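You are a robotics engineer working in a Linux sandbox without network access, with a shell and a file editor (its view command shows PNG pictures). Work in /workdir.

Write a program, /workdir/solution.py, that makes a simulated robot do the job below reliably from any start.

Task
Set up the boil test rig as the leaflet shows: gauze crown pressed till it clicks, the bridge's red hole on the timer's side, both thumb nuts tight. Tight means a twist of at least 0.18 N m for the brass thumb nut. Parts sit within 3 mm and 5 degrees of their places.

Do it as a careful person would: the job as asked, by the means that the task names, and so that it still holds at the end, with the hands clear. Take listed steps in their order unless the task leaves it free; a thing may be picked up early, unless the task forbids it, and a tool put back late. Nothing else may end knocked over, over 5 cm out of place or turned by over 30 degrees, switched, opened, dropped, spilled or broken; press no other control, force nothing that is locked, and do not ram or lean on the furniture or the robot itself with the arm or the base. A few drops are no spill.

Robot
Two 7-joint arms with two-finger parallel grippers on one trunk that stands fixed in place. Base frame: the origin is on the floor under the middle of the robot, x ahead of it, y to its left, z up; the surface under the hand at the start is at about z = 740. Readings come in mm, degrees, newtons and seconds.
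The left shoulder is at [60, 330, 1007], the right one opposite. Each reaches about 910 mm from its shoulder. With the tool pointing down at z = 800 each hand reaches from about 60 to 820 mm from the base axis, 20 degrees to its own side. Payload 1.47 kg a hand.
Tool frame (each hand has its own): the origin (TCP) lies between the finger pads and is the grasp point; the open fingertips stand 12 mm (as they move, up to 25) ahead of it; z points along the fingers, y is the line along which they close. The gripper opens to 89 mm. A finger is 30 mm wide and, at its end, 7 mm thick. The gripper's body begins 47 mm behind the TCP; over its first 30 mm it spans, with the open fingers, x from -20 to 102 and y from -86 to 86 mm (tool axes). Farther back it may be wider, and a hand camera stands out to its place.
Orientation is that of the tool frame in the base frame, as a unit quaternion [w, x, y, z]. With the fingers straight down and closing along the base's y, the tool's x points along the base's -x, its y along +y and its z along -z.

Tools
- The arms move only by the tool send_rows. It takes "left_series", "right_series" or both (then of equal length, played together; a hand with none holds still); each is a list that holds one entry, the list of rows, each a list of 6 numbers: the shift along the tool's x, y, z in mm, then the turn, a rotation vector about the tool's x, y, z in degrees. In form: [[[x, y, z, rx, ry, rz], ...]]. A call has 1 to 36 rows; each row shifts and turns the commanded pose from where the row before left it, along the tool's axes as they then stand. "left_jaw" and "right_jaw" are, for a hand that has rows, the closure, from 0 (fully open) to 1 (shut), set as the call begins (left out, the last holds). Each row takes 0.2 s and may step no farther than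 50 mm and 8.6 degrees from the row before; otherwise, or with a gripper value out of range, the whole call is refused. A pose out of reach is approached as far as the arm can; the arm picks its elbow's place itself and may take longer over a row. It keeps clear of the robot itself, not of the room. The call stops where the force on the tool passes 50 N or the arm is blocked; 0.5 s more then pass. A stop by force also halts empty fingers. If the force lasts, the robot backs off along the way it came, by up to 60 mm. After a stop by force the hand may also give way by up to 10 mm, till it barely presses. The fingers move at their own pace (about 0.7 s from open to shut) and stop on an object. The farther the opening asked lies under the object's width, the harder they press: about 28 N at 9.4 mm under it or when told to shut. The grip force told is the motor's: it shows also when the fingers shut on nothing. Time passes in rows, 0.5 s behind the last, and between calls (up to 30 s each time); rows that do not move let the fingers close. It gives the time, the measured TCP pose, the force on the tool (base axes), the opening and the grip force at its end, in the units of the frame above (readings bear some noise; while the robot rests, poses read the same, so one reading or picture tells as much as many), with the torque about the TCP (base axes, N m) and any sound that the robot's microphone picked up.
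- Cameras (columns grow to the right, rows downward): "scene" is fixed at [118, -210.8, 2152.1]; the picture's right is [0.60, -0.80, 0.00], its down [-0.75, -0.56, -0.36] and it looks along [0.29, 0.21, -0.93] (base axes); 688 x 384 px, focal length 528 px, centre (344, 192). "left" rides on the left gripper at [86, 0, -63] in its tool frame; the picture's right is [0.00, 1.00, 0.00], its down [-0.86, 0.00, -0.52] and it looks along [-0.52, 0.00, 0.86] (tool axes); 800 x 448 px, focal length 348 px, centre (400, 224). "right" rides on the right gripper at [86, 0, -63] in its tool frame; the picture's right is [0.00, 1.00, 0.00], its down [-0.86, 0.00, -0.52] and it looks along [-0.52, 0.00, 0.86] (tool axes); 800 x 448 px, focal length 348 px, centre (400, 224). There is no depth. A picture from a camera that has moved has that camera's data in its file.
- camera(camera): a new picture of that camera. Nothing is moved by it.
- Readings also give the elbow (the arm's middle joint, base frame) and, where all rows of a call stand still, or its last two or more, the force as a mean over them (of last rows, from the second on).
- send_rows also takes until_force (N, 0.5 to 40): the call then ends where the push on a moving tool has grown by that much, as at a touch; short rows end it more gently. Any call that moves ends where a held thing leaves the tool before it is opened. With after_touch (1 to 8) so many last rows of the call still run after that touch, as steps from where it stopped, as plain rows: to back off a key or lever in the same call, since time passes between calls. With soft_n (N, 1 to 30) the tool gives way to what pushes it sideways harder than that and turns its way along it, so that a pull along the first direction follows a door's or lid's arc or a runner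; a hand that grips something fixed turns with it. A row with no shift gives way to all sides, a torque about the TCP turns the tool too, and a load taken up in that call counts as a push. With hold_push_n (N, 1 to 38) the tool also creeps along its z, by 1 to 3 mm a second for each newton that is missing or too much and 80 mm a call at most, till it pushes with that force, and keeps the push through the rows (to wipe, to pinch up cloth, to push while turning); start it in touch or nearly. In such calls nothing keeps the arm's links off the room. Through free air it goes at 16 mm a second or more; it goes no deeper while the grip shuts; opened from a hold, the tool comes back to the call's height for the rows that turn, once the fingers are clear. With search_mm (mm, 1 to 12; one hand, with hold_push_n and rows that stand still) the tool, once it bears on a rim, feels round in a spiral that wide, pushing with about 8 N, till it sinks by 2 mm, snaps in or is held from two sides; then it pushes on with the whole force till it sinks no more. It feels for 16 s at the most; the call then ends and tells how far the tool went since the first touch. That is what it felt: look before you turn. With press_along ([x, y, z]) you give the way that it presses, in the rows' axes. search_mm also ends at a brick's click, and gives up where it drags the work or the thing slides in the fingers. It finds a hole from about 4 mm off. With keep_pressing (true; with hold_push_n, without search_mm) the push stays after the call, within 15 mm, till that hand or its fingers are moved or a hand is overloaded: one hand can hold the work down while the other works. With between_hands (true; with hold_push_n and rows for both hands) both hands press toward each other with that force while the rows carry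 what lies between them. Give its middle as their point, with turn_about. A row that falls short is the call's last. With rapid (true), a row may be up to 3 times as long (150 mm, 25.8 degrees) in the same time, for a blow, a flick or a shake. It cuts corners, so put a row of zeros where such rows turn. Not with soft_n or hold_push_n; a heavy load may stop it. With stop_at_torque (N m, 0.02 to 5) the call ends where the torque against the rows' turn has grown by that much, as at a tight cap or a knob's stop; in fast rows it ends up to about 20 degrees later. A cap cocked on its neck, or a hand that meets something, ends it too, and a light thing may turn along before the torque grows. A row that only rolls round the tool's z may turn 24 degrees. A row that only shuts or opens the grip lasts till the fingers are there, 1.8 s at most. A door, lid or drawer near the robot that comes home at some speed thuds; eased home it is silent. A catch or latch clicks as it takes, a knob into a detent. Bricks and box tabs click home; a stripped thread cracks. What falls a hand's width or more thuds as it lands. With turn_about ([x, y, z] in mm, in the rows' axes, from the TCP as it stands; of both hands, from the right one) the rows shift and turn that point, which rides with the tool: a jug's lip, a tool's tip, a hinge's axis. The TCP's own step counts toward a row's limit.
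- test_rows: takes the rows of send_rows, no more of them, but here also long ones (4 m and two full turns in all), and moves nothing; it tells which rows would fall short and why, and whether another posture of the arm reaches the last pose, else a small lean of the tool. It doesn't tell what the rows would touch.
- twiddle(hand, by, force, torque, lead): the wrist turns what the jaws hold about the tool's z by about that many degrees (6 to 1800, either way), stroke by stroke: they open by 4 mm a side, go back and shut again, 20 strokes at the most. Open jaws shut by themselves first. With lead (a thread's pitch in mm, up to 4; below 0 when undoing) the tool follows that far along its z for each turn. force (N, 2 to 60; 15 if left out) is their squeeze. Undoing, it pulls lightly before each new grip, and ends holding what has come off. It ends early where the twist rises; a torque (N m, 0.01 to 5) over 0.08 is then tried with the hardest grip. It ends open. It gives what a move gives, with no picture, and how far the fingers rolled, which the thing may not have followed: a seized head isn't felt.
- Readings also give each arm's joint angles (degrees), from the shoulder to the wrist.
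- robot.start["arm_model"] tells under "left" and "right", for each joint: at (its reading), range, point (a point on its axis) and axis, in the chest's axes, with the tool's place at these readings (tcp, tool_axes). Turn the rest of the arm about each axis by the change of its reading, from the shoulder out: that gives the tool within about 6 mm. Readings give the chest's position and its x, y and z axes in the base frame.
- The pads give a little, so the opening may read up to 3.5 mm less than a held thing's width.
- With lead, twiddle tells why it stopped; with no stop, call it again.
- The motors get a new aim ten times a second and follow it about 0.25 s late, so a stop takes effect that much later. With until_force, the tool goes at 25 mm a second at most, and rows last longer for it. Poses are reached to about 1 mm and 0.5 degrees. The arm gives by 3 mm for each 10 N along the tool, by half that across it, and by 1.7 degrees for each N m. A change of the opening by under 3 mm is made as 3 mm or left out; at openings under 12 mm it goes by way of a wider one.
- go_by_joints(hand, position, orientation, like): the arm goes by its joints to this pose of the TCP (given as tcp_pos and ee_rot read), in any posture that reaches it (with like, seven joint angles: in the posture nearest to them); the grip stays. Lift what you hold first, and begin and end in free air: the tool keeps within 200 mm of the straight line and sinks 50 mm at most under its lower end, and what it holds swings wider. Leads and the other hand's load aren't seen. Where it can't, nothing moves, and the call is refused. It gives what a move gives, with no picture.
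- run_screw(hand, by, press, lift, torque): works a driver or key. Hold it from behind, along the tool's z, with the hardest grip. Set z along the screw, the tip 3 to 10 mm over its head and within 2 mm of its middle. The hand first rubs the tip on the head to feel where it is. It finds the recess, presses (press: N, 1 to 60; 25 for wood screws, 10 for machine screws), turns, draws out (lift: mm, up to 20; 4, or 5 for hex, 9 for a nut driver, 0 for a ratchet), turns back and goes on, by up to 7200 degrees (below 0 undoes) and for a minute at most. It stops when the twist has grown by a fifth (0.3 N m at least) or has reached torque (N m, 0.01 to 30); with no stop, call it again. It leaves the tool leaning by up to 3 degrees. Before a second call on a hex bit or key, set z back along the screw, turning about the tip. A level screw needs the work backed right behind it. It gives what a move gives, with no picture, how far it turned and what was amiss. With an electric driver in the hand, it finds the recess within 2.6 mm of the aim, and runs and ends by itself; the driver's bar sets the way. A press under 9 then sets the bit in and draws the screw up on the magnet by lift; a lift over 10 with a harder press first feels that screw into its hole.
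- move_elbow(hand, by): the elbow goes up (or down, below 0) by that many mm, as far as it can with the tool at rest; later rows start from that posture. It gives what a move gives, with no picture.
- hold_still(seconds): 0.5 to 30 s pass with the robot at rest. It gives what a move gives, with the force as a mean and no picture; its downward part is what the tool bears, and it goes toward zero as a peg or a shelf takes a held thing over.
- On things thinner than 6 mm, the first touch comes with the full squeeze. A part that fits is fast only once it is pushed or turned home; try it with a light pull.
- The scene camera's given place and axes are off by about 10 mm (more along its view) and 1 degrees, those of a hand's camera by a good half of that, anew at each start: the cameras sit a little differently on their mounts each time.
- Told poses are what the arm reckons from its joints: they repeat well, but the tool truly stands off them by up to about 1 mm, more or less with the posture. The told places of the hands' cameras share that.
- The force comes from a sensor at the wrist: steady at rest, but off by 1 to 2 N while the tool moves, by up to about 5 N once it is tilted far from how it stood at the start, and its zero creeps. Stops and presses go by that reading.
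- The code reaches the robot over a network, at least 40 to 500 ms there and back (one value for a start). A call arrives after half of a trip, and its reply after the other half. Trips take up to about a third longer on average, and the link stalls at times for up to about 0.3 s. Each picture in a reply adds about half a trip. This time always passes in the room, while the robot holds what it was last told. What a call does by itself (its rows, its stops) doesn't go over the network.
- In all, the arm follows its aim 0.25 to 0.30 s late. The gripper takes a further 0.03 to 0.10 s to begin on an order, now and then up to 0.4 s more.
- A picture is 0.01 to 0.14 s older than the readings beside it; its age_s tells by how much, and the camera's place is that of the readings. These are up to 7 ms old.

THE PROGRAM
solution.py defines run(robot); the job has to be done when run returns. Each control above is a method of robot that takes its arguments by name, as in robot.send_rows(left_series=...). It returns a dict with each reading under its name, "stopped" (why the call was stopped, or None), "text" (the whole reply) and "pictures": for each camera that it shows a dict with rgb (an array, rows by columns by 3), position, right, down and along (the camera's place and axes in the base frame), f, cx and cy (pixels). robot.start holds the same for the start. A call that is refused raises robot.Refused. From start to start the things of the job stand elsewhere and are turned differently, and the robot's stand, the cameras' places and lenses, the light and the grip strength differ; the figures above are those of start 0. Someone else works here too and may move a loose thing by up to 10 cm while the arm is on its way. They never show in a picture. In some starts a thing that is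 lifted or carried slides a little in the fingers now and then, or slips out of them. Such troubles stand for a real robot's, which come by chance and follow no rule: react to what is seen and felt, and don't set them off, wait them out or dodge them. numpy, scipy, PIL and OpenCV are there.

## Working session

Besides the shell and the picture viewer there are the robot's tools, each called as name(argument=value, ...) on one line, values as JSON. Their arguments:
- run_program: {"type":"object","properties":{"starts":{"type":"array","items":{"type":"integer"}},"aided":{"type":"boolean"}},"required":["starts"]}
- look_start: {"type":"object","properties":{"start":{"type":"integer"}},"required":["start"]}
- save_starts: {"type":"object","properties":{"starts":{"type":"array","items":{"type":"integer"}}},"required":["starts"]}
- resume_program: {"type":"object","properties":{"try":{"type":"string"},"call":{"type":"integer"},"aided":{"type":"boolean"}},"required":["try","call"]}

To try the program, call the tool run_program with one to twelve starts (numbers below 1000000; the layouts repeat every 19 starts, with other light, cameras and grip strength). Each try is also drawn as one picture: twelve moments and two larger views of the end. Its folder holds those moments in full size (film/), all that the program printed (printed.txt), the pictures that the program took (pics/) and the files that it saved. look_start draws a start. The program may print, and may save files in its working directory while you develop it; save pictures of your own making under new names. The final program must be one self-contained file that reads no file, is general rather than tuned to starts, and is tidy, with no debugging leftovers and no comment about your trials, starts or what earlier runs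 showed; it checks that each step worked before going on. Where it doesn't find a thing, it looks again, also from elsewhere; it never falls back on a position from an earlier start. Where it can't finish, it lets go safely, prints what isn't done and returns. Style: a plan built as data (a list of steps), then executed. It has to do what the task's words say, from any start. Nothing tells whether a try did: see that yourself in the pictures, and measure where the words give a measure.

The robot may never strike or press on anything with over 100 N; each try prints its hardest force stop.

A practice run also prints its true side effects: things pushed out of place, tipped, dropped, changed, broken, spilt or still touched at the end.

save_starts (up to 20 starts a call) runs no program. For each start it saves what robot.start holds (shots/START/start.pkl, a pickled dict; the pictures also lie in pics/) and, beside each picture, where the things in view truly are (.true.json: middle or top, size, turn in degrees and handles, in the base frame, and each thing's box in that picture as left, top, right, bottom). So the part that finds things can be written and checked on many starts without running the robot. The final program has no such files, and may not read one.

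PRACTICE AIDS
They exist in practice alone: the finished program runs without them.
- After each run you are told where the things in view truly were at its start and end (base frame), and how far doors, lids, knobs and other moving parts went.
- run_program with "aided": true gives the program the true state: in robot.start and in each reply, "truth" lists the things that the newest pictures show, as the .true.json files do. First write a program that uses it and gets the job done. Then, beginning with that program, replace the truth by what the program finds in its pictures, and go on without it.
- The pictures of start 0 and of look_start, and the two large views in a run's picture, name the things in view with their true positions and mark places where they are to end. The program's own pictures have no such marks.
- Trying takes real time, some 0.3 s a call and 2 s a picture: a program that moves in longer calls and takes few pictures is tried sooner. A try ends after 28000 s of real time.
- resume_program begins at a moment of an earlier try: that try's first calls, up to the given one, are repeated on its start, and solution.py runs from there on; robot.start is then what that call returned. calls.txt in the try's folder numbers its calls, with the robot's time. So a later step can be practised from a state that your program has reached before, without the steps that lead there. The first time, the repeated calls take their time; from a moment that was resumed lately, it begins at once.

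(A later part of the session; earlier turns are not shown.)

```bash
cd /workdir; awk '/do .red therm/,/Done: red/' runs/030_start47/log.txt | grep -v "examine\|seat_of\|go_by\|until_force=3.0\|jaw" | cut -c1-175 | head -48; awk '/do .mesh/,/Done: mesh/' runs/030_start47/log.txt | grep "inspect\|check\|Move" | cut -c1-175 | head -9; python3 dev/moves.py $(cd runs; ls -d 030_*) | grep -v "nut calls" | cut -c1-120
```

```text
 655 > do 'red thermomete' [2562s/6580s]
 663 < locate 3views <red [54.8 -342. 93.1] t0>err[-0. -1.3 1.3] t0/1
 663 > take Move(right red c0.1 w34 p-0 lean0/0 seat) [2589s/6606s]
 665 support 0.62/115 [55.6 -342. -9.2]
 666 . r until_force=5 p [55.1 -342.1 119.8] F [0.4 0.9 1.8] w 47.2 0.1
 668 < inspect [0.7 0.2 129.6 177.6 -23.4 -0.6] err[0.7 -1. 0.7] t1/1 0.64/128 0.71 0.75 0.32 0.23 0.19 0.21
 669 . r until_force=12 p [54.6 -342.3 179.8] F [0.9 0.6 1.5] w 33.1 23.2
 670 < inspect [0.4 0.1 132.4 178.3 -23.5 -0.7] err[0.4 -0.8 0.9] t1/1 0.12/134 0.38 0.40 0.80 0.37 0.31 0.55
 670 > insert Move(right red c0.1 w34 p-0 lean0/0 seat) 'red thermomete' [2607s/6626s]
 671 . r p [-0.3 -47.7 309.2] F [0.5 0.8 2.1] w 24.0 0.0 heard: thud stopped in row 19 (right hand): the held thing left the tool; the commanded pose is now the measured one
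 671 SWING FAILED goal [0. -47. 309.4 155.9 90. 0. ] at [-0.3 -47.7 309.2 -155.7 -90.1 0.4] J [13.2 12.3 7.7 84.5 -1.5 83.5 -39.3] want [19.9 12.1 0. 84.7 0. 83.2 -40.2] time:
 671 PRINT red thermometer in the red hole: stopped in row 19 (right hand): the held thing left the tool; the commanded pose is now the measured one
 694 < locate 3views <red [-61.5 -16.9 87.5] t11>err[12.6 -1.2 0.5] t11/21
 694 > take Move(right red c0.5 w34 p-14 lean4/14 seat) [2696s/6724s]
 694 foot r [-63.9 -17.3 154.4] lean 4 back 14
 696 support 0.41/98 [-74.5 -29.3 -13.1]
 697 . r until_force=5 p [-60.7 -16.3 113.1] F [0.9 0.8 1.8] w 43.6 0.2
 699 < inspect [-3.1 -3.1 128.1 -160.4 -66.4 -19.6] err[13.4 0. 0.4] t11/21 0.33/105 0.37 0.37 0.30 0.23 0.23 0.41
 700 . r until_force=12 p [-60.9 -16.1 174.2] F [1.1 0.3 1.4] w 34.8 26.7
 701 < inspect [-3.1 -3.1 128.1 -160.4 -66.4 -19.6] err[13.2 -0.2 0. ] t11/21 0.31/115 0.31 0.35 0.22 0.21 0.22 0.40
 701 > insert Move(right red c0.5 w34 p-14 lean4/14 seat) 'red thermomete' [2718s/6744s]
 703 < inspect [-3.1 -3.1 128.1 -160.4 -66.4 -19.6] err[6. 11.6 1.6] t0/13 0.32/115 0.33 0.36 0.21 0.17 0.23 0.31
 704 < lower 98.09 
 706 < inspect [-3.1 -3.1 128.1 -160.4 -66.4 -19.6] err[5.3 12.1 1.6] t0/13 0.32/115 0.33 0.36 0.21 0.16 0.19 0.30
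 707 < lower 97.89 
 709 < inspect [-3.1 -3.1 128.1 -160.4 -66.4 -19.6] err[5.5 11.9 1.9] t0/13 0.32/115 0.34 0.37 0.21 0.17 0.21 0.30
 710 < lower 97.99 
 712 < inspect [-3.1 -3.1 128.1 -160.4 -66.4 -19.6] err[6.3 11.7 2.1] t0/13 0.32/115 0.35 0.37 0.21 0.17 0.20 0.30
 713 < lower 97.99 
 715 < inspect [-3.1 -3.1 128.1 -160.4 -66.4 -19.6] err[5.5 11.4 1.9] t0/13 0.32/115 0.34 0.37 0.20 0.16 0.20 0.30
 716 < lower 97.89 
 718 < inspect [-3.1 -3.1 128.1 -160.4 -66.4 -19.6] err[6.3 11.6 1.8] t0/14 0.33/115 0.34 0.37 0.20 0.17 0.21 0.30
 719 < lower 97.69 
 721 < inspect [-3.1 -3.1 128.1 -160.4 -66.4 -19.6] err[5.7 12. 1.5] t0/14 0.32/115 0.33 0.37 0.21 0.16 0.21 0.30
 722 < lower 97.69 
 724 < inspect [-3.1 -3.1 128.1 -160.4 -66.4 -19.6] err[5.5 12. 2.2] t0/14 0.32/115 0.33 0.38 0.20 0.17 0.21 0.31
 725 < lower 97.69 
 726 PRINT red thermometer in the red hole: the red does not go into its seat
 726 > lay right [-97.8 238.8 118. -102.4 -133.4 -12.7] 34.80 [2765s/6812s]
 728 < lower 5.42 
 737 < locate 3views <red [-102.7 276.8 6.1] t82>err[0.4 0.5 0.2] t82/82
 737 > take Move(left red c6.4 w34 p32 lean50/32 seat) [2800s/6856s]
 739 support 0.78/138 [-141.9 183.7 -8.5]
 740 . l until_force=5 p [-93.7 297.5 18.6] F [2. -0.6 0. ] w 47.5 0.1
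 742 < inspect [-8.5 -0. 126.5 0.4 147.8 0.3] err[1. 0. 1.1] t82/82 0.76/116 0.78 0.78 0.76 0.70 0.64 0.43
 743 . l until_force=12 p [-93.3 297.8 49.8] F [2.6 -0.8 -0.1] w 33.1 24.6
 744 < inspect [-8.5 -0. 126.5 0.4 147.8 0.3] err[1.3 0.5 1.9] t82/82 0.74/116 0.75 0.75 0.71 0.65 0.61 0.51
 744 > insert Move(left red c6.4 w34 p32 lean50/32 seat) 'red thermomete' [2821s/6874s]
 207 > take Move(left stand c0.9 w73 p4 lean4/4 seat) [798s/2707s]
 212 < inspect [0.1 0.1 51.9 125.2 125. -4.5] err[0.5 0.8 -0. ] t0/0 0.68/357 0.68 0.68 0.43 0.40 0.41 0.68
 214 < inspect [0.1 0.1 51.9 125.2 125. -4.5] err[0.4 -0.1 0.1] t0/0 0.73/357 0.73 0.73 0.47 0.40 0.41 0.73
 214 > insert Move(left stand c0.9 w73 p4 lean4/4 seat) 'mesh stand rou' [835s/2757s]
 216 < inspect [0.1 -0.3 50.2 125. 125.3 -4.5] err[0.3 0.1 0.3] t0/0 0.31/357 0.39 0.41 0.27 0.28 0.34 0.48
 224 < check <stand [0.1 0.9 34.1] t0> off 1.0 5.4 err[0.9 0.4 -0.5] t0/0 0.68/617 0.53 0.52 0.52 0.65 0.52 0.52
 233 > take Move(right stand c0.2 w73 p4 lean4/4 seat) [908s/3093s]
 238 < inspect [-0.3 0.2 52.8 179.8 0.2 -6.3] err[1.3 -0.2 -0.1] t0/0 0.55/309 0.56 0.51 0.43 0.36 0.38 0.56
 246 < check <stand [0.3 0.2 34.6] t0> off 0.6 0.3 err[0.2 -0.4 0. ] t0/0 0.45/610 0.36 0.33 0.35 0.45 0.36 0.33
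030_start39
030_start44
030_start45
   pad calls 99-101 [-168.  287.   -4.] -> [-176.  335.   -4.] yaw +0 tilt 0>0
   screen calls 212-214 [ 42. 107.  21.] -> [ 38. 108.  19.] yaw +19 tilt 76>87
   screen calls 380-386 [-38. 271.  18.] -> [-43. 283.  18.] yaw -7 tilt 90>90
030_start46
030_start47
030_start48
   blue calls 23-29 [ -29. -282.    7.] -> [ -26. -280.    7.] yaw +0 tilt 90>90
030_start49
   pot calls 234-239 [-214. -143.   19.] -> [-181. -176.   19.] yaw +7 tilt 0>0
   pot calls 239-242 [-181. -176.   19.] -> [-171. -188.   19.] yaw +3 tilt 0>0
030_start51
030_start52
   blue calls 25-31 [   2. -314.    7.] -> [   2. -317.    7.] yaw +0 tilt 90>90
030_start55
030_start56
030_start63
   bridge calls 380-383 [-131.    0.   -6.] -> [-160.  -45.   -6.] yaw +1 tilt 0>0
```

```bash
cd /workdir; ls src dev; wc -l src/*.py; cat src/30_vision.py src/35_search.py
```

```text
dev:
audit.py
ba.py
bel.py
build.sh
cal2.npy
cal_s0.npy
cal_s1.npy
cal_s10.npy
cal_s11.npy
cal_s12.npy
cal_s13.npy
cal_s14.npy
cal_s15.npy
cal_s16.npy
cal_s17.npy
cal_s18.npy
cal_s2.npy
cal_s3.npy
cal_s4.npy
cal_s5.npy
cal_s6.npy
cal_s7.npy
cal_s8.npy
cal_s9.npy
chk.py
chk2.py
clouds.pkl
core.py
det
det.py
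det2.py
det3.py
dims.py
ed.py
fin.py
harness.py
ins.py
ins2.py
kin.py
lay.py
lg.sh
moves.py
ortho.py
plan.py
prof.py
rig_s0.npy
rig_s1.npy
rig_s10.npy
rig_s11.npy
rig_s12.npy
rig_s13.npy
rig_s14.npy
rig_s15.npy
rig_s16.npy
rig_s17.npy
rig_s18.npy
rig_s2.npy
rig_s3.npy
rig_s4.npy
rig_s5.npy
rig_s6.npy
rig_s7.npy
rig_s8.npy
rig_s9.npy
sets.py
sheet.py
surv.py
svviews.py
t.py
t1.py
xlib.py

src:
10_geometry.py
20_shapes.py
25_models.py
30_vision.py
35_search.py
40_arm.py
45_grips.py
50_bench.py
60_job.py
90_run.py
  129 src/10_geometry.py
  144 src/20_shapes.py
  163 src/25_models.py
  195 src/30_vision.py
  157 src/35_search.py
  162 src/40_arm.py
  134 src/45_grips.py
  279 src/50_bench.py
  445 src/60_job.py
   20 src/90_run.py
 1828 total
# ---------------------------------------------------------------- vision

def sample(image, uv):
    """Image values at pixel positions of any layout."""
    flat = np.ascontiguousarray(uv, np.float32).reshape(-1, 2)
    flat = np.vstack([flat, np.zeros((-len(flat) % 1024, 2), np.float32)]).reshape(-1, 1024, 2)
    if not len(flat):
        return np.zeros(uv.shape[:-1] + image.shape[2:], image.dtype)
    values = cv2.remap(image, flat, None, cv2.INTER_LINEAR).reshape(-1, *image.shape[2:])
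    return values[:uv.size // 2].reshape(uv.shape[:-1] + image.shape[2:])


class Camera:
    """What has been learnt about a hand camera: how it sits on its mount, and its colour cast."""

    def __init__(self, picture, tool):
        axes = Rotation.from_matrix(np.c_[picture["right"], picture["down"], picture["along"]]).as_matrix()
        self.mount = self.told = inverse(tool) @ pose(axes, picture["position"])
        self.wood = np.array([170.0, 135.0, 90.0])


class View:
    """One picture from a hand camera."""

    def __init__(self, picture, camera, tool, width):
        self.camera, self.tool, self.width = camera, tool, width
        self.f, self.centre = picture["f"], np.array([picture["cx"], picture["cy"]]) - .5
        self.rgb = np.ascontiguousarray(picture["rgb"][..., :3])
        self.size = np.array(self.rgb.shape[1::-1])

    @cached_property
    def tones(self):
        return cv2.GaussianBlur(np.sqrt(self.rgb.astype(np.float32) + 8) * 20, (0, 0), .6)

    @property
    def pose(self):
        return self.tool @ self.camera.mount

    def within(self, frame):
        """The same view, with its poses given in another frame."""
        view = copy(self)
        view.tool = inverse(frame) @ self.tool
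        return view

    @cached_property
    def cues(self):
        """Half-size maps of edges in eight directions and of the paints, from blurred to sharp."""
        dx, dy = (cv2.Sobel(self.tones, -1, *order, scale=1 / 8) for order in ((1, 0), (0, 1)))
        xx, yy, xy = (np.einsum("ijk,ijk->ij", a, b) for a, b in ((dx, dx), (dy, dy), (dx, dy)))
        maps = (np.maximum((c * (xx - yy) + 2 * s * xy) / (xx + yy + 10), 0) ** 3
                for c, s in spin(Z, np.arange(0, 360, 45))[:, :2, 0].tolist())
        maps = [cv2.dilate(cv2.blur(m, (2, 2)), np.ones((2, 2)))[1::2, 1::2].copy() for m in maps]
        logs = np.log((cv2.resize(self.rgb, None, fx=.5, fy=.5, interpolation=cv2.INTER_AREA) + 6.) / (self.camera.wood + 6))
        colour = logs @ np.array([[1, -1, 0], [0, -1, 1], [1 / 3] * 3]).T
        paints = np.array([np.exp(-(((colour - middle) / spread) ** 2).sum(-1) / 2) for middle, spread in PAINTS.values()], np.float32)
        levels = []
        for size in (5, 3, 1):
            edges = np.array([cv2.GaussianBlur(cv2.dilate(m, np.ones((size, size))), (0, 0), .3 + .25 * size) for m in maps])
            levels.append((100 * np.vstack([edges - .7 * edges.mean(0), .8 * paints])).astype(np.int8))
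        return levels

    def unexplained(self, scene):
        """Half-size map of what shows neither the fingers nor a thing of the scene."""
        known = np.zeros(self.size[::-1] // 2, np.uint8)
        for shape, T in scene:
            points = self.edges(shape, T)[:, :3] if shape.backdrop else shape.skin
            uv = (self.project(carry(T, points))[0] / 2).round().astype(int)
            known[tuple(np.clip(uv, 0, self.size // 2 - 1).T[::-1])] = 1
        known = cv2.morphologyEx(cv2.dilate(known, np.ones((3, 3))), cv2.MORPH_CLOSE, np.ones((5, 5)))
        solids = [carry(self.tool, list(product(*box.T))) for box in gripper_boxes(self.width)[:8]]
        for points in solids + [carry(T, shape.skin) for shape, T in scene if shape is SHAPES["leaflet"]]:
            uv, local = self.project(points)
            if (local[:, 2] > 10).any():
                cv2.fillConvexPoly(known, cv2.convexHull((uv[local[:, 2] > 10] / 2).astype(np.int32)), 1)
        return np.pad(known[1:-1, 1:-1] == 0, 1)

    def project(self, points):
        local = carry(inverse(self.pose), points)
        return self.f * local[..., :2] / np.maximum(local[..., 2:], 1) + self.centre, local

    def sees(self, points, scene, margin=3):
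        """Which points are in the picture and not behind a finger or a (shape, pose) of the scene."""
        uv, local = self.project(points)
        seen = (local[:, 2] > 20) & (uv > margin).all(1) & (uv < self.size - 1 - margin).all(1)
        eye, back = self.pose[:3, 3], inverse(self.tool)
        start = carry(back, points[seen])
        ray = carry(back, eye) - start
        fingers = gripper_boxes(self.width)[:8] + [[-.6], [.6]]
        seen[seen] = ~through_boxes(start + 1.5 * unit(ray), ray, fingers)
        for shape, T in scene:
            towards = carry(T, shape.middle) - eye
            near = seen & (np.linalg.norm(np.cross(unit(points - eye), towards), axis=1) < shape.radius)
            if near.any():
                back = inverse(T)
                seen[near] = ~shape.hides(carry(back, points[near]), carry(back, eye))
        return seen

    def edges(self, shape, T, scene=()):
        """The visible edge samples of a shape, in its own frame."""
        edges = shape.outline(carry(inverse(T), self.pose[:3, 3]))
        return edges[self.sees(carry(T, edges[:, :3]), [(shape, T), *scene])]

    def across(self, edges, T):
        """Pixel positions of edge samples, their normals in the picture and their depths."""
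        uv, local = self.project(carry(T, edges[:, :3]))
        along = self.project(carry(T, edges[:, :3] + .1 * edges[:, 3:6]))[0] - uv
        return uv, unit(along[:, ::-1] * (1, -1)), local[:, 2]

    def match(self, edges, T, reach):
        """Looks across each edge sample for a step in the picture. Gives lines and their strength."""
        uv, normal, depth = self.across(edges, T)
        steps = np.arange(-reach - 1, reach + 1.01, .5)
        half = edges[:, 6] * self.f / depth / 2
        half = np.where(half > 0, np.maximum(half, .9), 0)
        along = normal[:, None, ::-1] * (1, -1)
        response = 1
        for side in (1, -1):
            at = uv[:, None] + normal[:, None] * (steps + side * half[:, None])[..., None]
            step = sum(sign * sample(self.tones, at + sign * .6 * normal[:, None] + k * along)
                       for sign in (1, -1) for k in (-1, 1))
            response = response * np.sqrt(np.linalg.norm(step, axis=-1) / 4)
        left, mid, right = response[:, :-2], response[:, 1:-1], response[:, 2:]
        merit = (mid >= left) * (mid > right) * mid / (mid + 10) * np.exp(-(steps[1:-1] / reach) ** 2)
        pick = np.arange(len(uv)), merit.argmax(1)
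        bend = np.minimum(left[pick] + right[pick] - 2 * mid[pick], -1e-6)
        offset = steps[1:-1][pick[1]] + np.clip(.25 * (left[pick] - right[pick]) / bend, -.25, .25)
        strength = (merit[pick] > 0) * mid[pick] ** 2 / (mid[pick] ** 2 + 5 ** 2)
        return uv + offset[:, None] * normal, normal, strength, offset

    def misfit(self, points, found, normal):
        """Pixel distances of points from matched lines, and their gradients in the camera frame."""
        uv, local = self.project(points)
        slope = np.c_[normal * self.f, -((uv - self.centre) * normal).sum(1)] / np.maximum(local[:, 2:], 1)
        return ((uv - found) * normal).sum(1), slope, local


def fit(shape, T, views, scene=(), reaches=(5, 3, 2, 1.5), slack=(20, 20), steps=3, pivot=None):
    """Moves a pose till the shape's edges lie on those in the views.

    slack is how far (mm, degrees) the pose may be off at the pivot, for all axes alike or for each of the six.
    A seventh unknown lets the outline swell or shrink a little, as it does with blur.
    """
    first = T
    stiff = 1 / np.r_[np.repeat(slack, 6 // len(slack)), .25] ** 2
    middle = shape.middle if pivot is None else carry(inverse(T), pivot)
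    for reach in reaches:
        lines = [(view, edges, *view.match(edges, T, reach)[:3])
                 for view in views for edges in [view.edges(shape, T, scene)] if len(edges)]
        for _ in range(steps):
            centre = carry(T, middle)
            gone = np.r_[centre - carry(first, middle), turn_of(T[:3, :3] @ first[:3, :3].T), 0]
            H, g = np.diag(stiff), stiff * gone
            for view, edges, found, normal, strength in lines:
                points = carry(T, edges[:, :3])
                outward = np.sign(((found - view.project(carry(T, shape.middle))[0]) * normal).sum(1)) * (edges[:, 6] == 0)
                error, slope, _ = view.misfit(points, found, normal)
                slope = slope @ view.pose[:3, :3].T
                J = np.c_[slope, np.radians(np.cross(points - centre, slope)), outward]
                weight = strength / (1 + (error / (.35 * reach)) ** 2) ** 2
                H, g = H + J.T @ (J * weight[:, None]), g + J.T @ (weight * error)
            step = -np.linalg.solve(H, g)
            T = shift(step[:3]) @ swing(turn_by(step[3:6]), centre) @ T
    return T


def support(shape, T, views, scene=()):
    """The share of the visible edge samples that the views bear out, and their number; those in a heap count once."""
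    good = count = 0
    for view in views:
        edges = view.edges(shape, T, scene)
        if len(edges):
            _, _, strength, offset = view.match(edges, T, 1.5)
            uv, local = view.project(carry(T, edges[:, :3]))
            weight = 1 / cKDTree(uv).query_ball_point(uv, .45 * shape.gap * view.f / local[:, 2], return_length=True)
            good, count = good + weight @ (strength * np.exp(-(offset / .9) ** 2)), count + weight.sum()
    return good / (count + 10), count


def calibrate(views, sightings, height=None):
    """Finds a camera's mount, and the plate's pose, from where the plate appeared in each view."""
    camera, points = views[0].camera, SHAPES["plate"].edges[::25, :3]
    pixels = [view.project(carry(T, points))[0] for view, T in zip(views, sightings)]
    shown = [((uv > 0) & (uv < view.size)).all(1) for view, uv in zip(views, pixels)]

    def adopt(x):
        camera.mount = camera.told @ pose(turn_by(x[3:6]), x[:3])
        return pose(spin(Z, x[9]), (x[6], x[7], x[8] if height is None else height))

    def errors(x):
        world = carry(adopt(x), points)
        misses = [(view.project(world)[0] - uv)[mask].ravel() / 4 for view, uv, mask in zip(views, pixels, shown)]
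        return np.concatenate(misses + [x[:3] / 6, x[3:6] / .4])

    first = np.r_[np.zeros(6), sightings[0][:3, 3], turn_of(sightings[0][:3, :3])[2]]
    return adopt(least_squares(errors, first).x)


# ---------------------------------------------------------------- searching

# Rounds of a search: sharpness of the cues, how far poses are shaken, trials for each pose, poses kept.
CLIMB = ((0, 8, 12, 150), (0, 6, 12, 90), (1, 5, 20, 60), (1, 4, 20, 40), (2, 3, 30, 20), (2, 2, 30, 12), (2, 1.5, 30, 6))
FAINTNESS = {"stand": .78}    # thin wires show less clearly than edges do


def middles_of(shape, poses):
    return poses[..., :3, :3] @ shape.middle + poses[..., :3, 3]


def settle(shape, poses):
    """Lowers or raises poses till they touch the ground."""
    points = shape.hull @ poses[..., :3, :3].swapaxes(-1, -2) + poses[..., None, :3, 3]
    return shift(np.multiply.outer((ground(points) - points[..., 2]).max(-1), Z)) @ poses


def spots_in(lo, hi, gap=8):
    return np.stack(np.meshgrid(*(spaced(a, b, gap) for a, b in zip(lo, hi))), -1).reshape(-1, len(lo))


def guesses(name, spots, tilts):
    """Poses in which a thing can rest with its middle over the spots, flat or over the board's edge."""
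    shape, period = SHAPES[name], RESTS[name][1]
    spots = np.c_[spots, np.zeros(len(spots))]
    sides = np.c_[BOARD[0] - spots[:, :2], spots[:, :2] - BOARD[1]]
    for tilt in tilts:
        span = period if tilt in (0, 180) else 360
        yaws = spaced(0, span, np.degrees(min(12 / shape.radius, .35))) if span else np.zeros(1)
        flat = spin(Z, yaws) @ spin(Y, tilt)
        cases = [(flat, spots, ground(spots))]
        for side, outward in enumerate((-X, -Y, X, Y)):
            near = spots[(sides.argmax(1) == side) & (np.abs(sides[:, side]) < .7 * shape.radius)]
            cases += [(spin(np.cross(Z, outward), lean) @ flat, near, BENCH_Z) for lean in (12, 26)]
        for R, at, floor in cases:
            for batch in np.array_split(R, min(len(R) * len(at) // 40000 + 1, len(R))):
                low = ((shape.hull - shape.middle) @ batch[:, 2].T).min(0)
                middles = at[:, None] + np.multiply.outer(np.reshape(floor, (-1, 1)) - low, Z)
                yield pose(batch, middles - batch @ shape.middle).reshape(-1, 4, 4)


class Search:
    """Looks for a shape in some views, leaving aside what the things of a scene explain."""

    def __init__(self, name, views, scene=()):
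        self.name, self.shape, self.views, self.scene = name, SHAPES[name], views, scene
        self.twins = TWINS.get(name, np.eye(4)[None])
        self.masks = [view.unexplained(scene) for view in views]

    def rate(self, poses, level, samples=48):
        """How well each of many poses suits the views' cues."""
        total, count = np.zeros((2, 2, len(poses)))
        middles, poses = middles_of(self.shape, poses), poses.astype(np.float32)
        for view, mask in zip(self.views, self.masks):
            back = inverse(view.pose)
            local = (back[:3, :3] @ middles.T + back[:3, 3:]).astype(np.float32)
            inside = np.abs(local[:2]) < (view.size[:, None] * local[2] / view.f + self.shape.radius) / 2
            shown = np.flatnonzero(inside[0] & inside[1] & (local[2] > 40))
            for part in np.array_split(shown, len(shown) * samples // 50000 + 1):
                M = back.astype(np.float32) @ poses[part]
                bearing = (local.T[part, None] @ M[:, :3, :3])[:, 0] @ -BEARINGS.T.astype(np.float32)
                rows = self.shape.looks[bearing.argmax(1), :samples].transpose(0, 2, 1)
                p, d = M[:, :3, :3] @ rows[:, :3] + M[:, :3, 3:], M[:, :3, :3] @ rows[:, 3:6]
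                x, y = p[:, 0] / np.maximum(p[:, 2], 1), p[:, 1] / np.maximum(p[:, 2], 1)
                way = np.arctan2(d[:, 1] - y * d[:, 2], d[:, 0] - x * d[:, 2]) * (8 / np.pi) + 12.5
                channel = np.where(rows[:, 6] < 0, way.astype(np.int32) % 8, 8 + rows[:, 6].astype(np.int32))
                u, v = (np.clip(a * (view.f / 2) + (c / 2 + .25), 0, n - 1).astype(np.int32)
                        for a, c, n in zip((x, y), view.centre.tolist(), mask.shape[::-1]))
                pixel = v * mask.shape[1] + u
                usable = mask.ravel()[pixel]
                values = view.cues[level].ravel()[channel * mask.size + pixel]
                for kind, used in enumerate((usable & (channel < 8), usable & (channel >= 8))):
                    total[kind, part] += (values * used).mean(1) / 100
                    count[kind, part] += used.mean(1)
        edges, colour = total[0] / (count[0] + .1 * len(self.views) ** .7), (total[1] + .004) / (count[1] + .02)
        return edges * np.minimum(.15 + 2.5 * colour, .85 + .4 * colour) if any(self.shape.paint) else edges

    def leaders(self, poses, scores, count, gap):
        """The best poses, no two of which are alike, and not all at one place."""
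        poses = poses[np.argsort(-scores)[:60 * count]]
        keys = np.c_[middles_of(self.shape, poses), poses[:, :3, 2] * self.shape.radius,
                     poses[:, :3, 0] * self.shape.radius * min(RESTS[self.name][1], 180) / 360]
        tree, free, picks = cKDTree(keys), np.ones(len(keys), bool), []
        while free.any() and len(picks) < count:
            picks.append(free.argmax())
            free[tree.query_ball_point(keys[picks[-1]], gap)] = False
            elsewhere = np.linalg.norm(keys[:, :3] - keys[picks[-1], :3], axis=1) > self.shape.radius
            if (~elsewhere[picks]).sum() > count / 3 and (free & elsewhere).any():
                free &= elsewhere
        return poses[picks]

    def fittest(self, trials, level, count, gap):
        """Of each row of trial poses the best one, and of these the leaders."""
        scores = self.rate(trials.reshape(-1, 4, 4), level).reshape(trials.shape[:2])
        return self.leaders(trials[np.arange(len(trials)), scores.argmax(1)], scores.max(1), count, gap)

    def climb(self, poses, grounded):
        """Shakes rough poses towards better ones, and keeps the best few."""
        dice = np.random.default_rng(0)
        for level, stray, tries, count in CLIMB:
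            middles = middles_of(self.shape, poses)[:, None]
            shake = dice.normal(0, stray, (len(poses), tries, 6)) * dice.random((len(poses), tries, 1))
            shake[:, 0] = 0
            R = turn_by(np.degrees(shake[..., 3:] / self.shape.radius).reshape(-1, 3)).reshape(-1, tries, 3, 3)
            trials = shift(middles + shake[..., :3]) @ pose(R) @ shift(-middles) @ poses[:, None]
            if grounded and level == 0:
                trials = settle(self.shape, trials)
            poses = self.fittest(trials, level, count, stray + 1)
            if level == 1:
                poses = self.fittest(poses[:, None] @ self.twins, level, count, stray + 1)
        return poses

    def belief(self, T):
        """How well the views bear out a pose, by edges and colours."""
        both = support(self.shape, T, self.views, self.scene)[0] + self.rate(T[None], 2)[0]
        return both / 2 / FAINTNESS.get(self.name, 1)

    def evidence(self, T):
        """How many edge samples speak for a pose beyond chance, and a little more if it is upright."""
        share, count = support(self.shape, T, self.views, self.scene)
        return (share - .2) * (count + 10) * (1 + .08 * T[2, 2] * np.sign(share - .2))

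    def choose(self, *poses):
        """Of some poses at one place the one with the most evidence, and the belief in it, unless others explain it."""
        T = max(poses, key=self.evidence)
        return T, min(self.belief(T), self.rate(T[None], 2)[0] + .2)

    def polish(self, T):
        """Fits a pose closely. A thing on level ground stands exactly flat, and a post in a well stands square."""
        T = fit(self.shape, T, self.views, self.scene, (3, 2, 1.5), (3, 4), 2)
        upright = Z * np.sign(T[2, 2])
        flat = settle(self.shape, swing(turn_onto(T[:3, 2], upright), middles_of(self.shape, T)) @ T)
        middle, play = middles_of(self.shape, flat), 4
        if self.name == "post" and T[2, 2] > 0 and np.linalg.norm(middle[:2] - (*SOCKETS, *HOLDERS), axis=1).min() < 3:
            flat, play = shift(flat[:3, 3]), .01
        if angle(T[:3, 2], upright) < 10 and abs(middle[2] - middles_of(self.shape, T)[2]) < 5:
            flat = fit(self.shape, flat, self.views, self.scene, (3, 2, 1.5), (3, 3, .03, .01, .01, play), 2)
            if self.belief(flat) > self.belief(T) - (.08 if angle(T[:3, 2], upright) < 4 else .02):
                return flat
        return T

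    def best(self, batches, grounded=True, gap=10):
        """The best pose that grows out of batches of rough ones, with the belief in it."""
        poses = np.vstack([poses[np.argsort(-self.rate(poses, 0, 12))[:len(poses) // 25 + 200]] for poses in batches])
        poses = self.climb(self.leaders(poses, self.rate(poses, 0), 300, gap), grounded)
        T = max((fit(self.shape, T, self.views, self.scene, (3, 2, 1.5), (3, 4), 2) for T in poses), key=self.belief)
        halves = [max(half, key=self.evidence) for half in np.array_split(T @ self.twins, 2) if len(half)]
        return self.choose(*map(self.polish, halves))

    def near(self, T, grounded=True):
        """The best pose close to one that is roughly known."""
        middle, dice = middles_of(self.shape, T), np.random.default_rng(1)
        R = turn_by(dice.normal(0, min(15, 500 / self.shape.radius), (3000, 3)))
        poses = shift(middle + dice.normal(0, 5, (3000, 3))) @ pose(R) @ shift(-middle) @ T
        return self.choose(self.best([poses], False, 4)[0], self.polish(T))
```

```bash
cd /workdir; cat src/50_bench.py
```

```text
# ---------------------------------------------------------------- the bench: what lies where, and ways over it

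LOOSE = ("bridge", "post", "post", "timer", "nut", "nut", "cup", "wick", "crown", "lid", "pad", "blue", "red",
         "pot", "stand", "screen", "screen")
THERMOMETERS = ("blue", "red")
AREA, WIDE_AREA = ((-300, -470), (180, 470)), ((-400, -580), (240, 580))
SURE = .32                     # the belief from which a thing counts as found
ROOMY, NARROW = 20.0, 12.0     # the room that a hand and its load want across the bench, and on the way up or down
LEAN = 24                      # how far a hand may lean to get higher where it is at the end of its reach
TALLEST, ALOFT = 105.0, 240.0  # heights of the tool that clear a thing which may lie anywhere, and the whole rig
# For the left hand; the right one mirrors them. Lookouts: place in the base frame, yaw, pitch.
LOOKOUTS = (((400, 230, 1080), 20, -8), ((480, 80, 1080), 0, -8), ((480, 330, 1080), 0, 0))
PARKING = ((300, 540, 1050), 70, 0)
# Views of the board: point looked at, yaw, pitch.
OVERVIEWS = (((-170, 330), 30, -20), ((20, 300), 30, -10), ((-10, 280), 100, -15), ((-180, 200), 180, -20),
             ((-20, 230), 265, -15))


@dataclass(eq=False)
class Thing:
    name: str
    pose: np.ndarray
    step: object = None      # the step that has put it into the rig
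    clicked: bool = False    # it has snapped on
    lost: bool = False       # its pose is only a guess
    nudged: bool = False     # when it was last handled, it was only slid within its seat

    @property
    def loose(self):
        return self.name in LOOSE and not self.step

    @property
    def shape(self):
        return SHAPES[self.name]

    @property
    def middle(self):
        return middles_of(self.shape, self.pose)


def aimed(point, distance, R):
    """Tool poses from which the camera looks at a point."""
    return pose(R, point - R @ (LENS + distance * GAZE))


class Bench:
    """The robot's knowledge of the things, with the ways to look at them and to move among them."""

    def __init__(self, robot):
        self.arms = [Arm(robot, "right"), Arm(robot, "left")]
        self.things = []

    def scene(self, *but):
        return [(thing.shape, thing.pose) for thing in self.things if thing not in but]

    def obstacles(self, *but):
        points = np.vstack([np.zeros((0, 3))] + [carry(T, shape.skin) for shape, T in self.scene(*but)])
        points = points[points[:, 2] > ground(points) + .1]
        return thinned(points[np.argsort(-points[:, 2])], 3.5)

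    def room(self, arm, tools, *widths):
        """How far the load, and the hand at some openings, keep from everything else at each tool pose."""
        points, gaps = thinned(self.obstacles(arm.load), 8), [np.full(len(tools), 30.0)]
        for width in widths:
            gaps += clearance(tools, gripper_boxes(width), points, 30.0)
        if arm.load:
            held, shape = tools @ arm.hold, arm.load.shape
            skin = thinned(np.vstack([shape.hull, shape.skin]), 8) @ held[:, :3, :3].swapaxes(1, 2) + held[:, None, :3, 3]
            beside = cKDTree(points).query(skin, distance_upper_bound=30)[0]
            gaps.append(np.minimum(beside, skin[..., 2] - ground(skin)).min(1))
        if any(thing.lost for thing in self.things):
            gaps.append(tools[:, 2, 3] - TALLEST)
        return np.min(gaps, 0)

    def station(self, arm, place, yaw, pitch):
        return inverse(arm.rig) @ pose(facing(arm.side * yaw, pitch), np.multiply(place, (1, arm.side, 1)))

    def park(self, arm):
        goal = self.station(arm, *PARKING)
        if apart(arm.tool, goal)[0] > 10:
            self.swing_to(arm, goal)

    def travel(self, arm, goal, width=None):
        """Takes a hand to a pose, with the other one out of its way."""
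        self.park(self.arms[arm is self.arms[0]])
        self.swing_to(arm, goal, width)
        arm.clicked = False

    def foot(self, arm, tool, widths):
        """The pose, no farther back along the fingers than needed, from which the way straight up is free."""
        feet = tool @ shift(np.outer(range(0, 100, 14), -Z))
        shafts = shift(np.outer(range(0, 200, 14), Z)) @ feet[:, None]
        if self.room(arm, shafts[0, 1:], *widths).min() >= NARROW:
            return tool
        rooms = self.room(arm, shafts.reshape(-1, 4, 4), *widths).reshape(len(feet), -1)
        rooms[:, 0] = np.minimum.accumulate([NARROW, *np.where(arm.solve(feet[1:])[1] < .5, rooms[1:, 0], -np.inf)])
        return feet[rooms.min(1).argmax()]

    def way_over(self, arm, start, goal, widths, lowest):
        """Rows by evenly turning joints from above a start to above a goal, no higher than needed."""
        ways = []
        for height in np.arange(max(min(start[2, 3], goal[2, 3]), lowest), max(start[2, 3], goal[2, 3], 360) + 1, 20):
            ends = np.array([arm.nearest(shift(max(height - T[2, 3], 0) * Z) @ T, LEAN) for T in (start, goal)])
            joints, short = arm.solve(ends, 30)
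            if short.max() < 2:
                legs = [self.room(arm, np.array([T, *line(T, end, 12)]), *openings)
                        for T, end, openings in zip((start, goal), ends, (widths[:1], widths))]
                across = self.room(arm, arm.forward(np.linspace(*joints, 40))[0], *widths).min()
                lacks = np.array([*(min(leg[0], NARROW) - leg.min() for leg in legs), ROOMY - across])
                ways.append((np.square(np.maximum(lacks, 0)).sum(), joints))
                if ways[-1][0] < 1:
                    break
        if not ways:
            raise Trouble(f"the {arm.hand} arm does not reach that far")
        joints = min(ways, key=lambda way: way[0])[1]
        dense = arm.forward(np.linspace(*joints, 11))[0]
        rows = int(10 * (np.array([apart(*pair) for pair in zip(dense, dense[1:])]) / (42, 7)).max()) + 2
        return list(arm.forward(np.linspace(*joints, rows))[0])

    def swing_to(self, arm, goal, width=None):
        """Out, up, over, down and in. The fingers are set aloft, and so is an empty arm that has twisted."""
        if arm.overstretched:
            arm.fold(arm.nearest(arm.tool))
        refold = arm.twisted and not arm.load
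        widths = [arm.width] if width is None else np.linspace(arm.width, width, 3)
        start, end = self.foot(arm, arm.tool, widths[:1]), self.foot(arm, goal, widths)
        over = self.way_over(arm, start, end, widths, ALOFT if refold else BENCH_Z)
        up, down, stopped = corners(arm.tool, start, over[0]), corners(over[-1], end, goal)[:-1] or [goal], None
        if up and np.ptp(widths) > 3:
            up, stopped = [], arm.send(up)
        stopped = stopped or arm.send(up + over[1:] + (over[-1:] + down) * (not refold), width)
        if refold and not stopped:
            arm.fold(over[-1])
            stopped = arm.send(down)
        if not stopped and max(apart(arm.tool, goal)) > 6:
            stopped = arm.move(goal, 10, until_force=8)
        if stopped or max(apart(arm.tool, goal)) > 6:
            raise Trouble(stopped or f"the {arm.hand} hand did not get where it was sent")

    def glance(self, arm, tool):
        """A view from a pose, or from as near to it as the arm reaches."""
        self.travel(arm, arm.nearest(tool), OPEN)
        return arm.view()

    def find_plate(self, arm):
        """Moves an arm's idea of the rig's frame to where its camera sees the plate."""
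        spots = spots_in((450, -250, 0), (850, 250, 1), 10) * (1, 1, 0) + PLATE_HEIGHT * Z
        poses = pose(spin(Z, np.arange(-24, 25, 6))[:, None], spots).reshape(-1, 4, 4)
        for lookout in LOOKOUTS:
            view = self.glance(arm, self.station(arm, *lookout))
            T, belief = Search("plate", [view]).best([inverse(arm.rig) @ poses], False)
            if belief > .25:
                return arm.reframe(pose(spin(Z, turn_of(T[:3, :3])[2]), T[:3, 3] * (1, 1, 0)), [view])
        raise Trouble("the base plate is not to be seen")

    def calibrate(self, arm):
        """Learns the camera's mount and the plate's pose from views all round it and one light touch."""
        plate, views = SHAPES["plate"], self.find_plate(arm)
        board = spots_in((*BOARD[0], BOARD_Z - 1), (*BOARD[1], BOARD_Z + 1))
        board = board[views[0].sees(board, ()) & (ground(board) == BOARD_Z)]
        arm.camera.wood = np.median(sample(views[0].rgb, views[0].project(board)[0]), 0)
        views += [self.glance(arm, pose(facing(arm.side * yaw), 190 * Z)) for yaw in (0, 85, 170, 255)]
        sightings = [Search("plate", [view]).near(np.eye(4), False)[0] for view in views]
        views = arm.reframe(calibrate(views, sightings), views)
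        views += [self.glance(arm, pose(facing(arm.side * yaw), 85 * Z)) for yaw in (255, 170, 0, 85)]
        over = pose(facing(arm.side * 90), (FRAME_AT[0], -arm.side * FRAME_AT[1], 45))
        self.travel(arm, shift(45 * Z) @ over, 0)
        arm.move(over)
        if not arm.move(shift(-35 * Z) @ over, 3, until_force=3):
            raise Trouble("the plate is not where it was seen")
        height = carry(arm.tool, [(x, 0, finger_reach(0)) for x in (-11, 11)])[:, 2].min()
        arm.move(shift(45 * Z) @ over)
        for reaches, face in (((8, 5, 3, 2), height), ((3, 2, 1.5), 0)):
            sightings = [fit(plate, np.eye(4), [view], (), reaches, (4, .6)) for view in views]
            views = arm.reframe(calibrate(views, sightings, face), views)
        if support(plate, np.eye(4), views)[0] < .3:
            raise Trouble("the camera does not show the plate clearly")
        return views[:5]

    def overview(self, arm):
        return [self.glance(arm, aimed((x, arm.side * y, BOARD_Z), 350, facing(arm.side * yaw, pitch)))
                for (x, y), yaw, pitch in OVERVIEWS]

    def unfold(self):
        for arm in self.arms:
            arm.fold(self.station(arm, *LOOKOUTS[0]))

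    def survey(self):
        """Finds the rig, the leaflet and all the parts."""
        high, views, self.things = [], [], []
        for arm in self.arms:
            high += self.calibrate(arm)
            views += self.overview(arm)
        self.things = [Thing("plate", np.eye(4)), Thing("board", np.eye(4))]
        feet = spots_in((100, -120, BENCH_Z - 1), (260, 120, BENCH_Z + 1))
        cards = pose(spin(Z, np.arange(-30, 31, 2))[:, None] @ spin(Y, 30), feet).reshape(-1, 4, 4)
        self.things.append(Thing("leaflet", Search("leaflet", high, self.scene()).best([cards], False)[0]))
        del high
        for name in LOOSE:
            self.arms[0].weigh()    # keeps the link to the robot awake during the long search
            tilts = RESTS[name][0][:3 if name in THERMOMETERS else 1]
            T, belief = Search(name, views, self.scene()).best(guesses(name, spots_in(*AREA), tilts))
            self.things.append(Thing(name, T, lost=belief < SURE))
        for thing in self.things:
            if thing.lost:
                self.locate(thing)
        return True

    def review(self):
        """Looks over the whole board again, and for each loose thing that is not where it was."""
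        views = [view for arm in self.arms for view in self.overview(arm)]
        for thing in self.things:
            if thing.loose and Search(thing.name, views, self.scene(thing)).near(thing.pose)[1] < SURE:
                self.locate(thing)

    def look_round(self, arm, thing, count, distances=(150, 200, 260)):
        """Views of a thing from different sides, where little hides it; the hand stays higher than it."""
        R = facing(*np.array(list(product(range(0, 360, 20), (-20, -5, 12, 28)))).T)
        tools = np.vstack([aimed(thing.middle, distance + thing.shape.radius, R) for distance in distances])
        costs = arm.strain(tools) / 2 + np.repeat(distances, len(R)) / 110
        points = carry(thing.pose, thing.shape.hull[:24])
        usable = np.isfinite(costs) & (tools[:, 2, 3] > points[:, 2].max() + 30)
        if not usable.any():
            return []
        tools, costs = tools[usable], costs[usable] + np.where(self.room(arm, tools[usable], OPEN) > ROOMY + 2, 0, np.inf)
        eyes = tools[:, :3, :3] @ LENS + tools[:, :3, 3]
        costs -= 3 * unit(eyes - thing.middle) @ thing.pose[:3, :3] @ thing.shape.front
        near = [(shape, inverse(T)) for shape, T in self.scene(thing)
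                if np.linalg.norm(middles_of(shape, T) - thing.middle) < shape.radius + 120]
        for k in np.flatnonzero(np.isfinite(costs)):
            costs[k] += 4 * np.any([shape.hides(carry(back, points), carry(back, eyes[k])) for shape, back in near], 0).mean()
        views = []
        while len(views) < count and np.isfinite(costs).any():
            k = np.argmin(costs + angle(tools[:, :3, 0], arm.tool[:3, 0]) / 200)
            views.append(self.glance(arm, tools[k]))
            costs += 4 * np.exp(-(angle(eyes - thing.middle, eyes[k] - thing.middle) / 30) ** 2)
        return views

    def arm_for(self, thing):
        return self.arms[int(thing.middle[1] + self.arms[0].rig[1, 3] > 0)]

    def examine(self, thing, views):
        """The best pose close to where a thing is thought to be, and the belief in it."""
        if not views:
            return thing.pose, 0
        search, middle = Search(thing.name, views, self.scene(thing)), thing.middle[:2]
        resting = guesses(thing.name, spots_in(middle - 20, middle + 20, 5), RESTS[thing.name][0])
        found = search.near(thing.pose), search.best(resting, gap=5)
        T, belief = search.choose(*(T for T, belief in found if belief > max(found[0][1], found[1][1]) - .09))
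        in_rig = ground(middles_of(thing.shape, T)) == 0
        return T, max(belief, in_rig * (support(thing.shape, T, views, search.scene)[0] - .12))

    def locate(self, thing):
        """Gives close views of a loose thing, or none; if it is gone, looks around there and then all over."""
        home, views, spots = thing.middle[:2], [], spots_in(*WIDE_AREA)
        for reach in (0, 150, 250, 1000, 1000):
            if reach == 150:
                views += self.look_round(self.arm_for(thing), thing, 3, (290, 340))
            elif reach == 250:
                views += [view for arm in self.arms for view in self.overview(arm)]
            if reach:
                around = spots[np.linalg.norm(spots - home, axis=1) < reach]
                thing.pose = Search(thing.name, views, self.scene(thing)).best(guesses(thing.name, around, RESTS[thing.name][0]))[0]
            close = self.look_round(self.arm_for(thing), thing, 3)
            T, belief = self.examine(thing, close)
            thing.lost = belief < SURE
            if not thing.lost:
                thing.pose = T
                return close
            views += close
        return []

    def missing(self, thing, views):
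        """Whether views that should show a thing do not."""
        scene = self.scene(thing)
        share, count = support(thing.shape, fit(thing.shape, thing.pose, views, scene, (3, 2, 1.5), (1, 1)), views, scene)
        return share < .24 and count > 50
```

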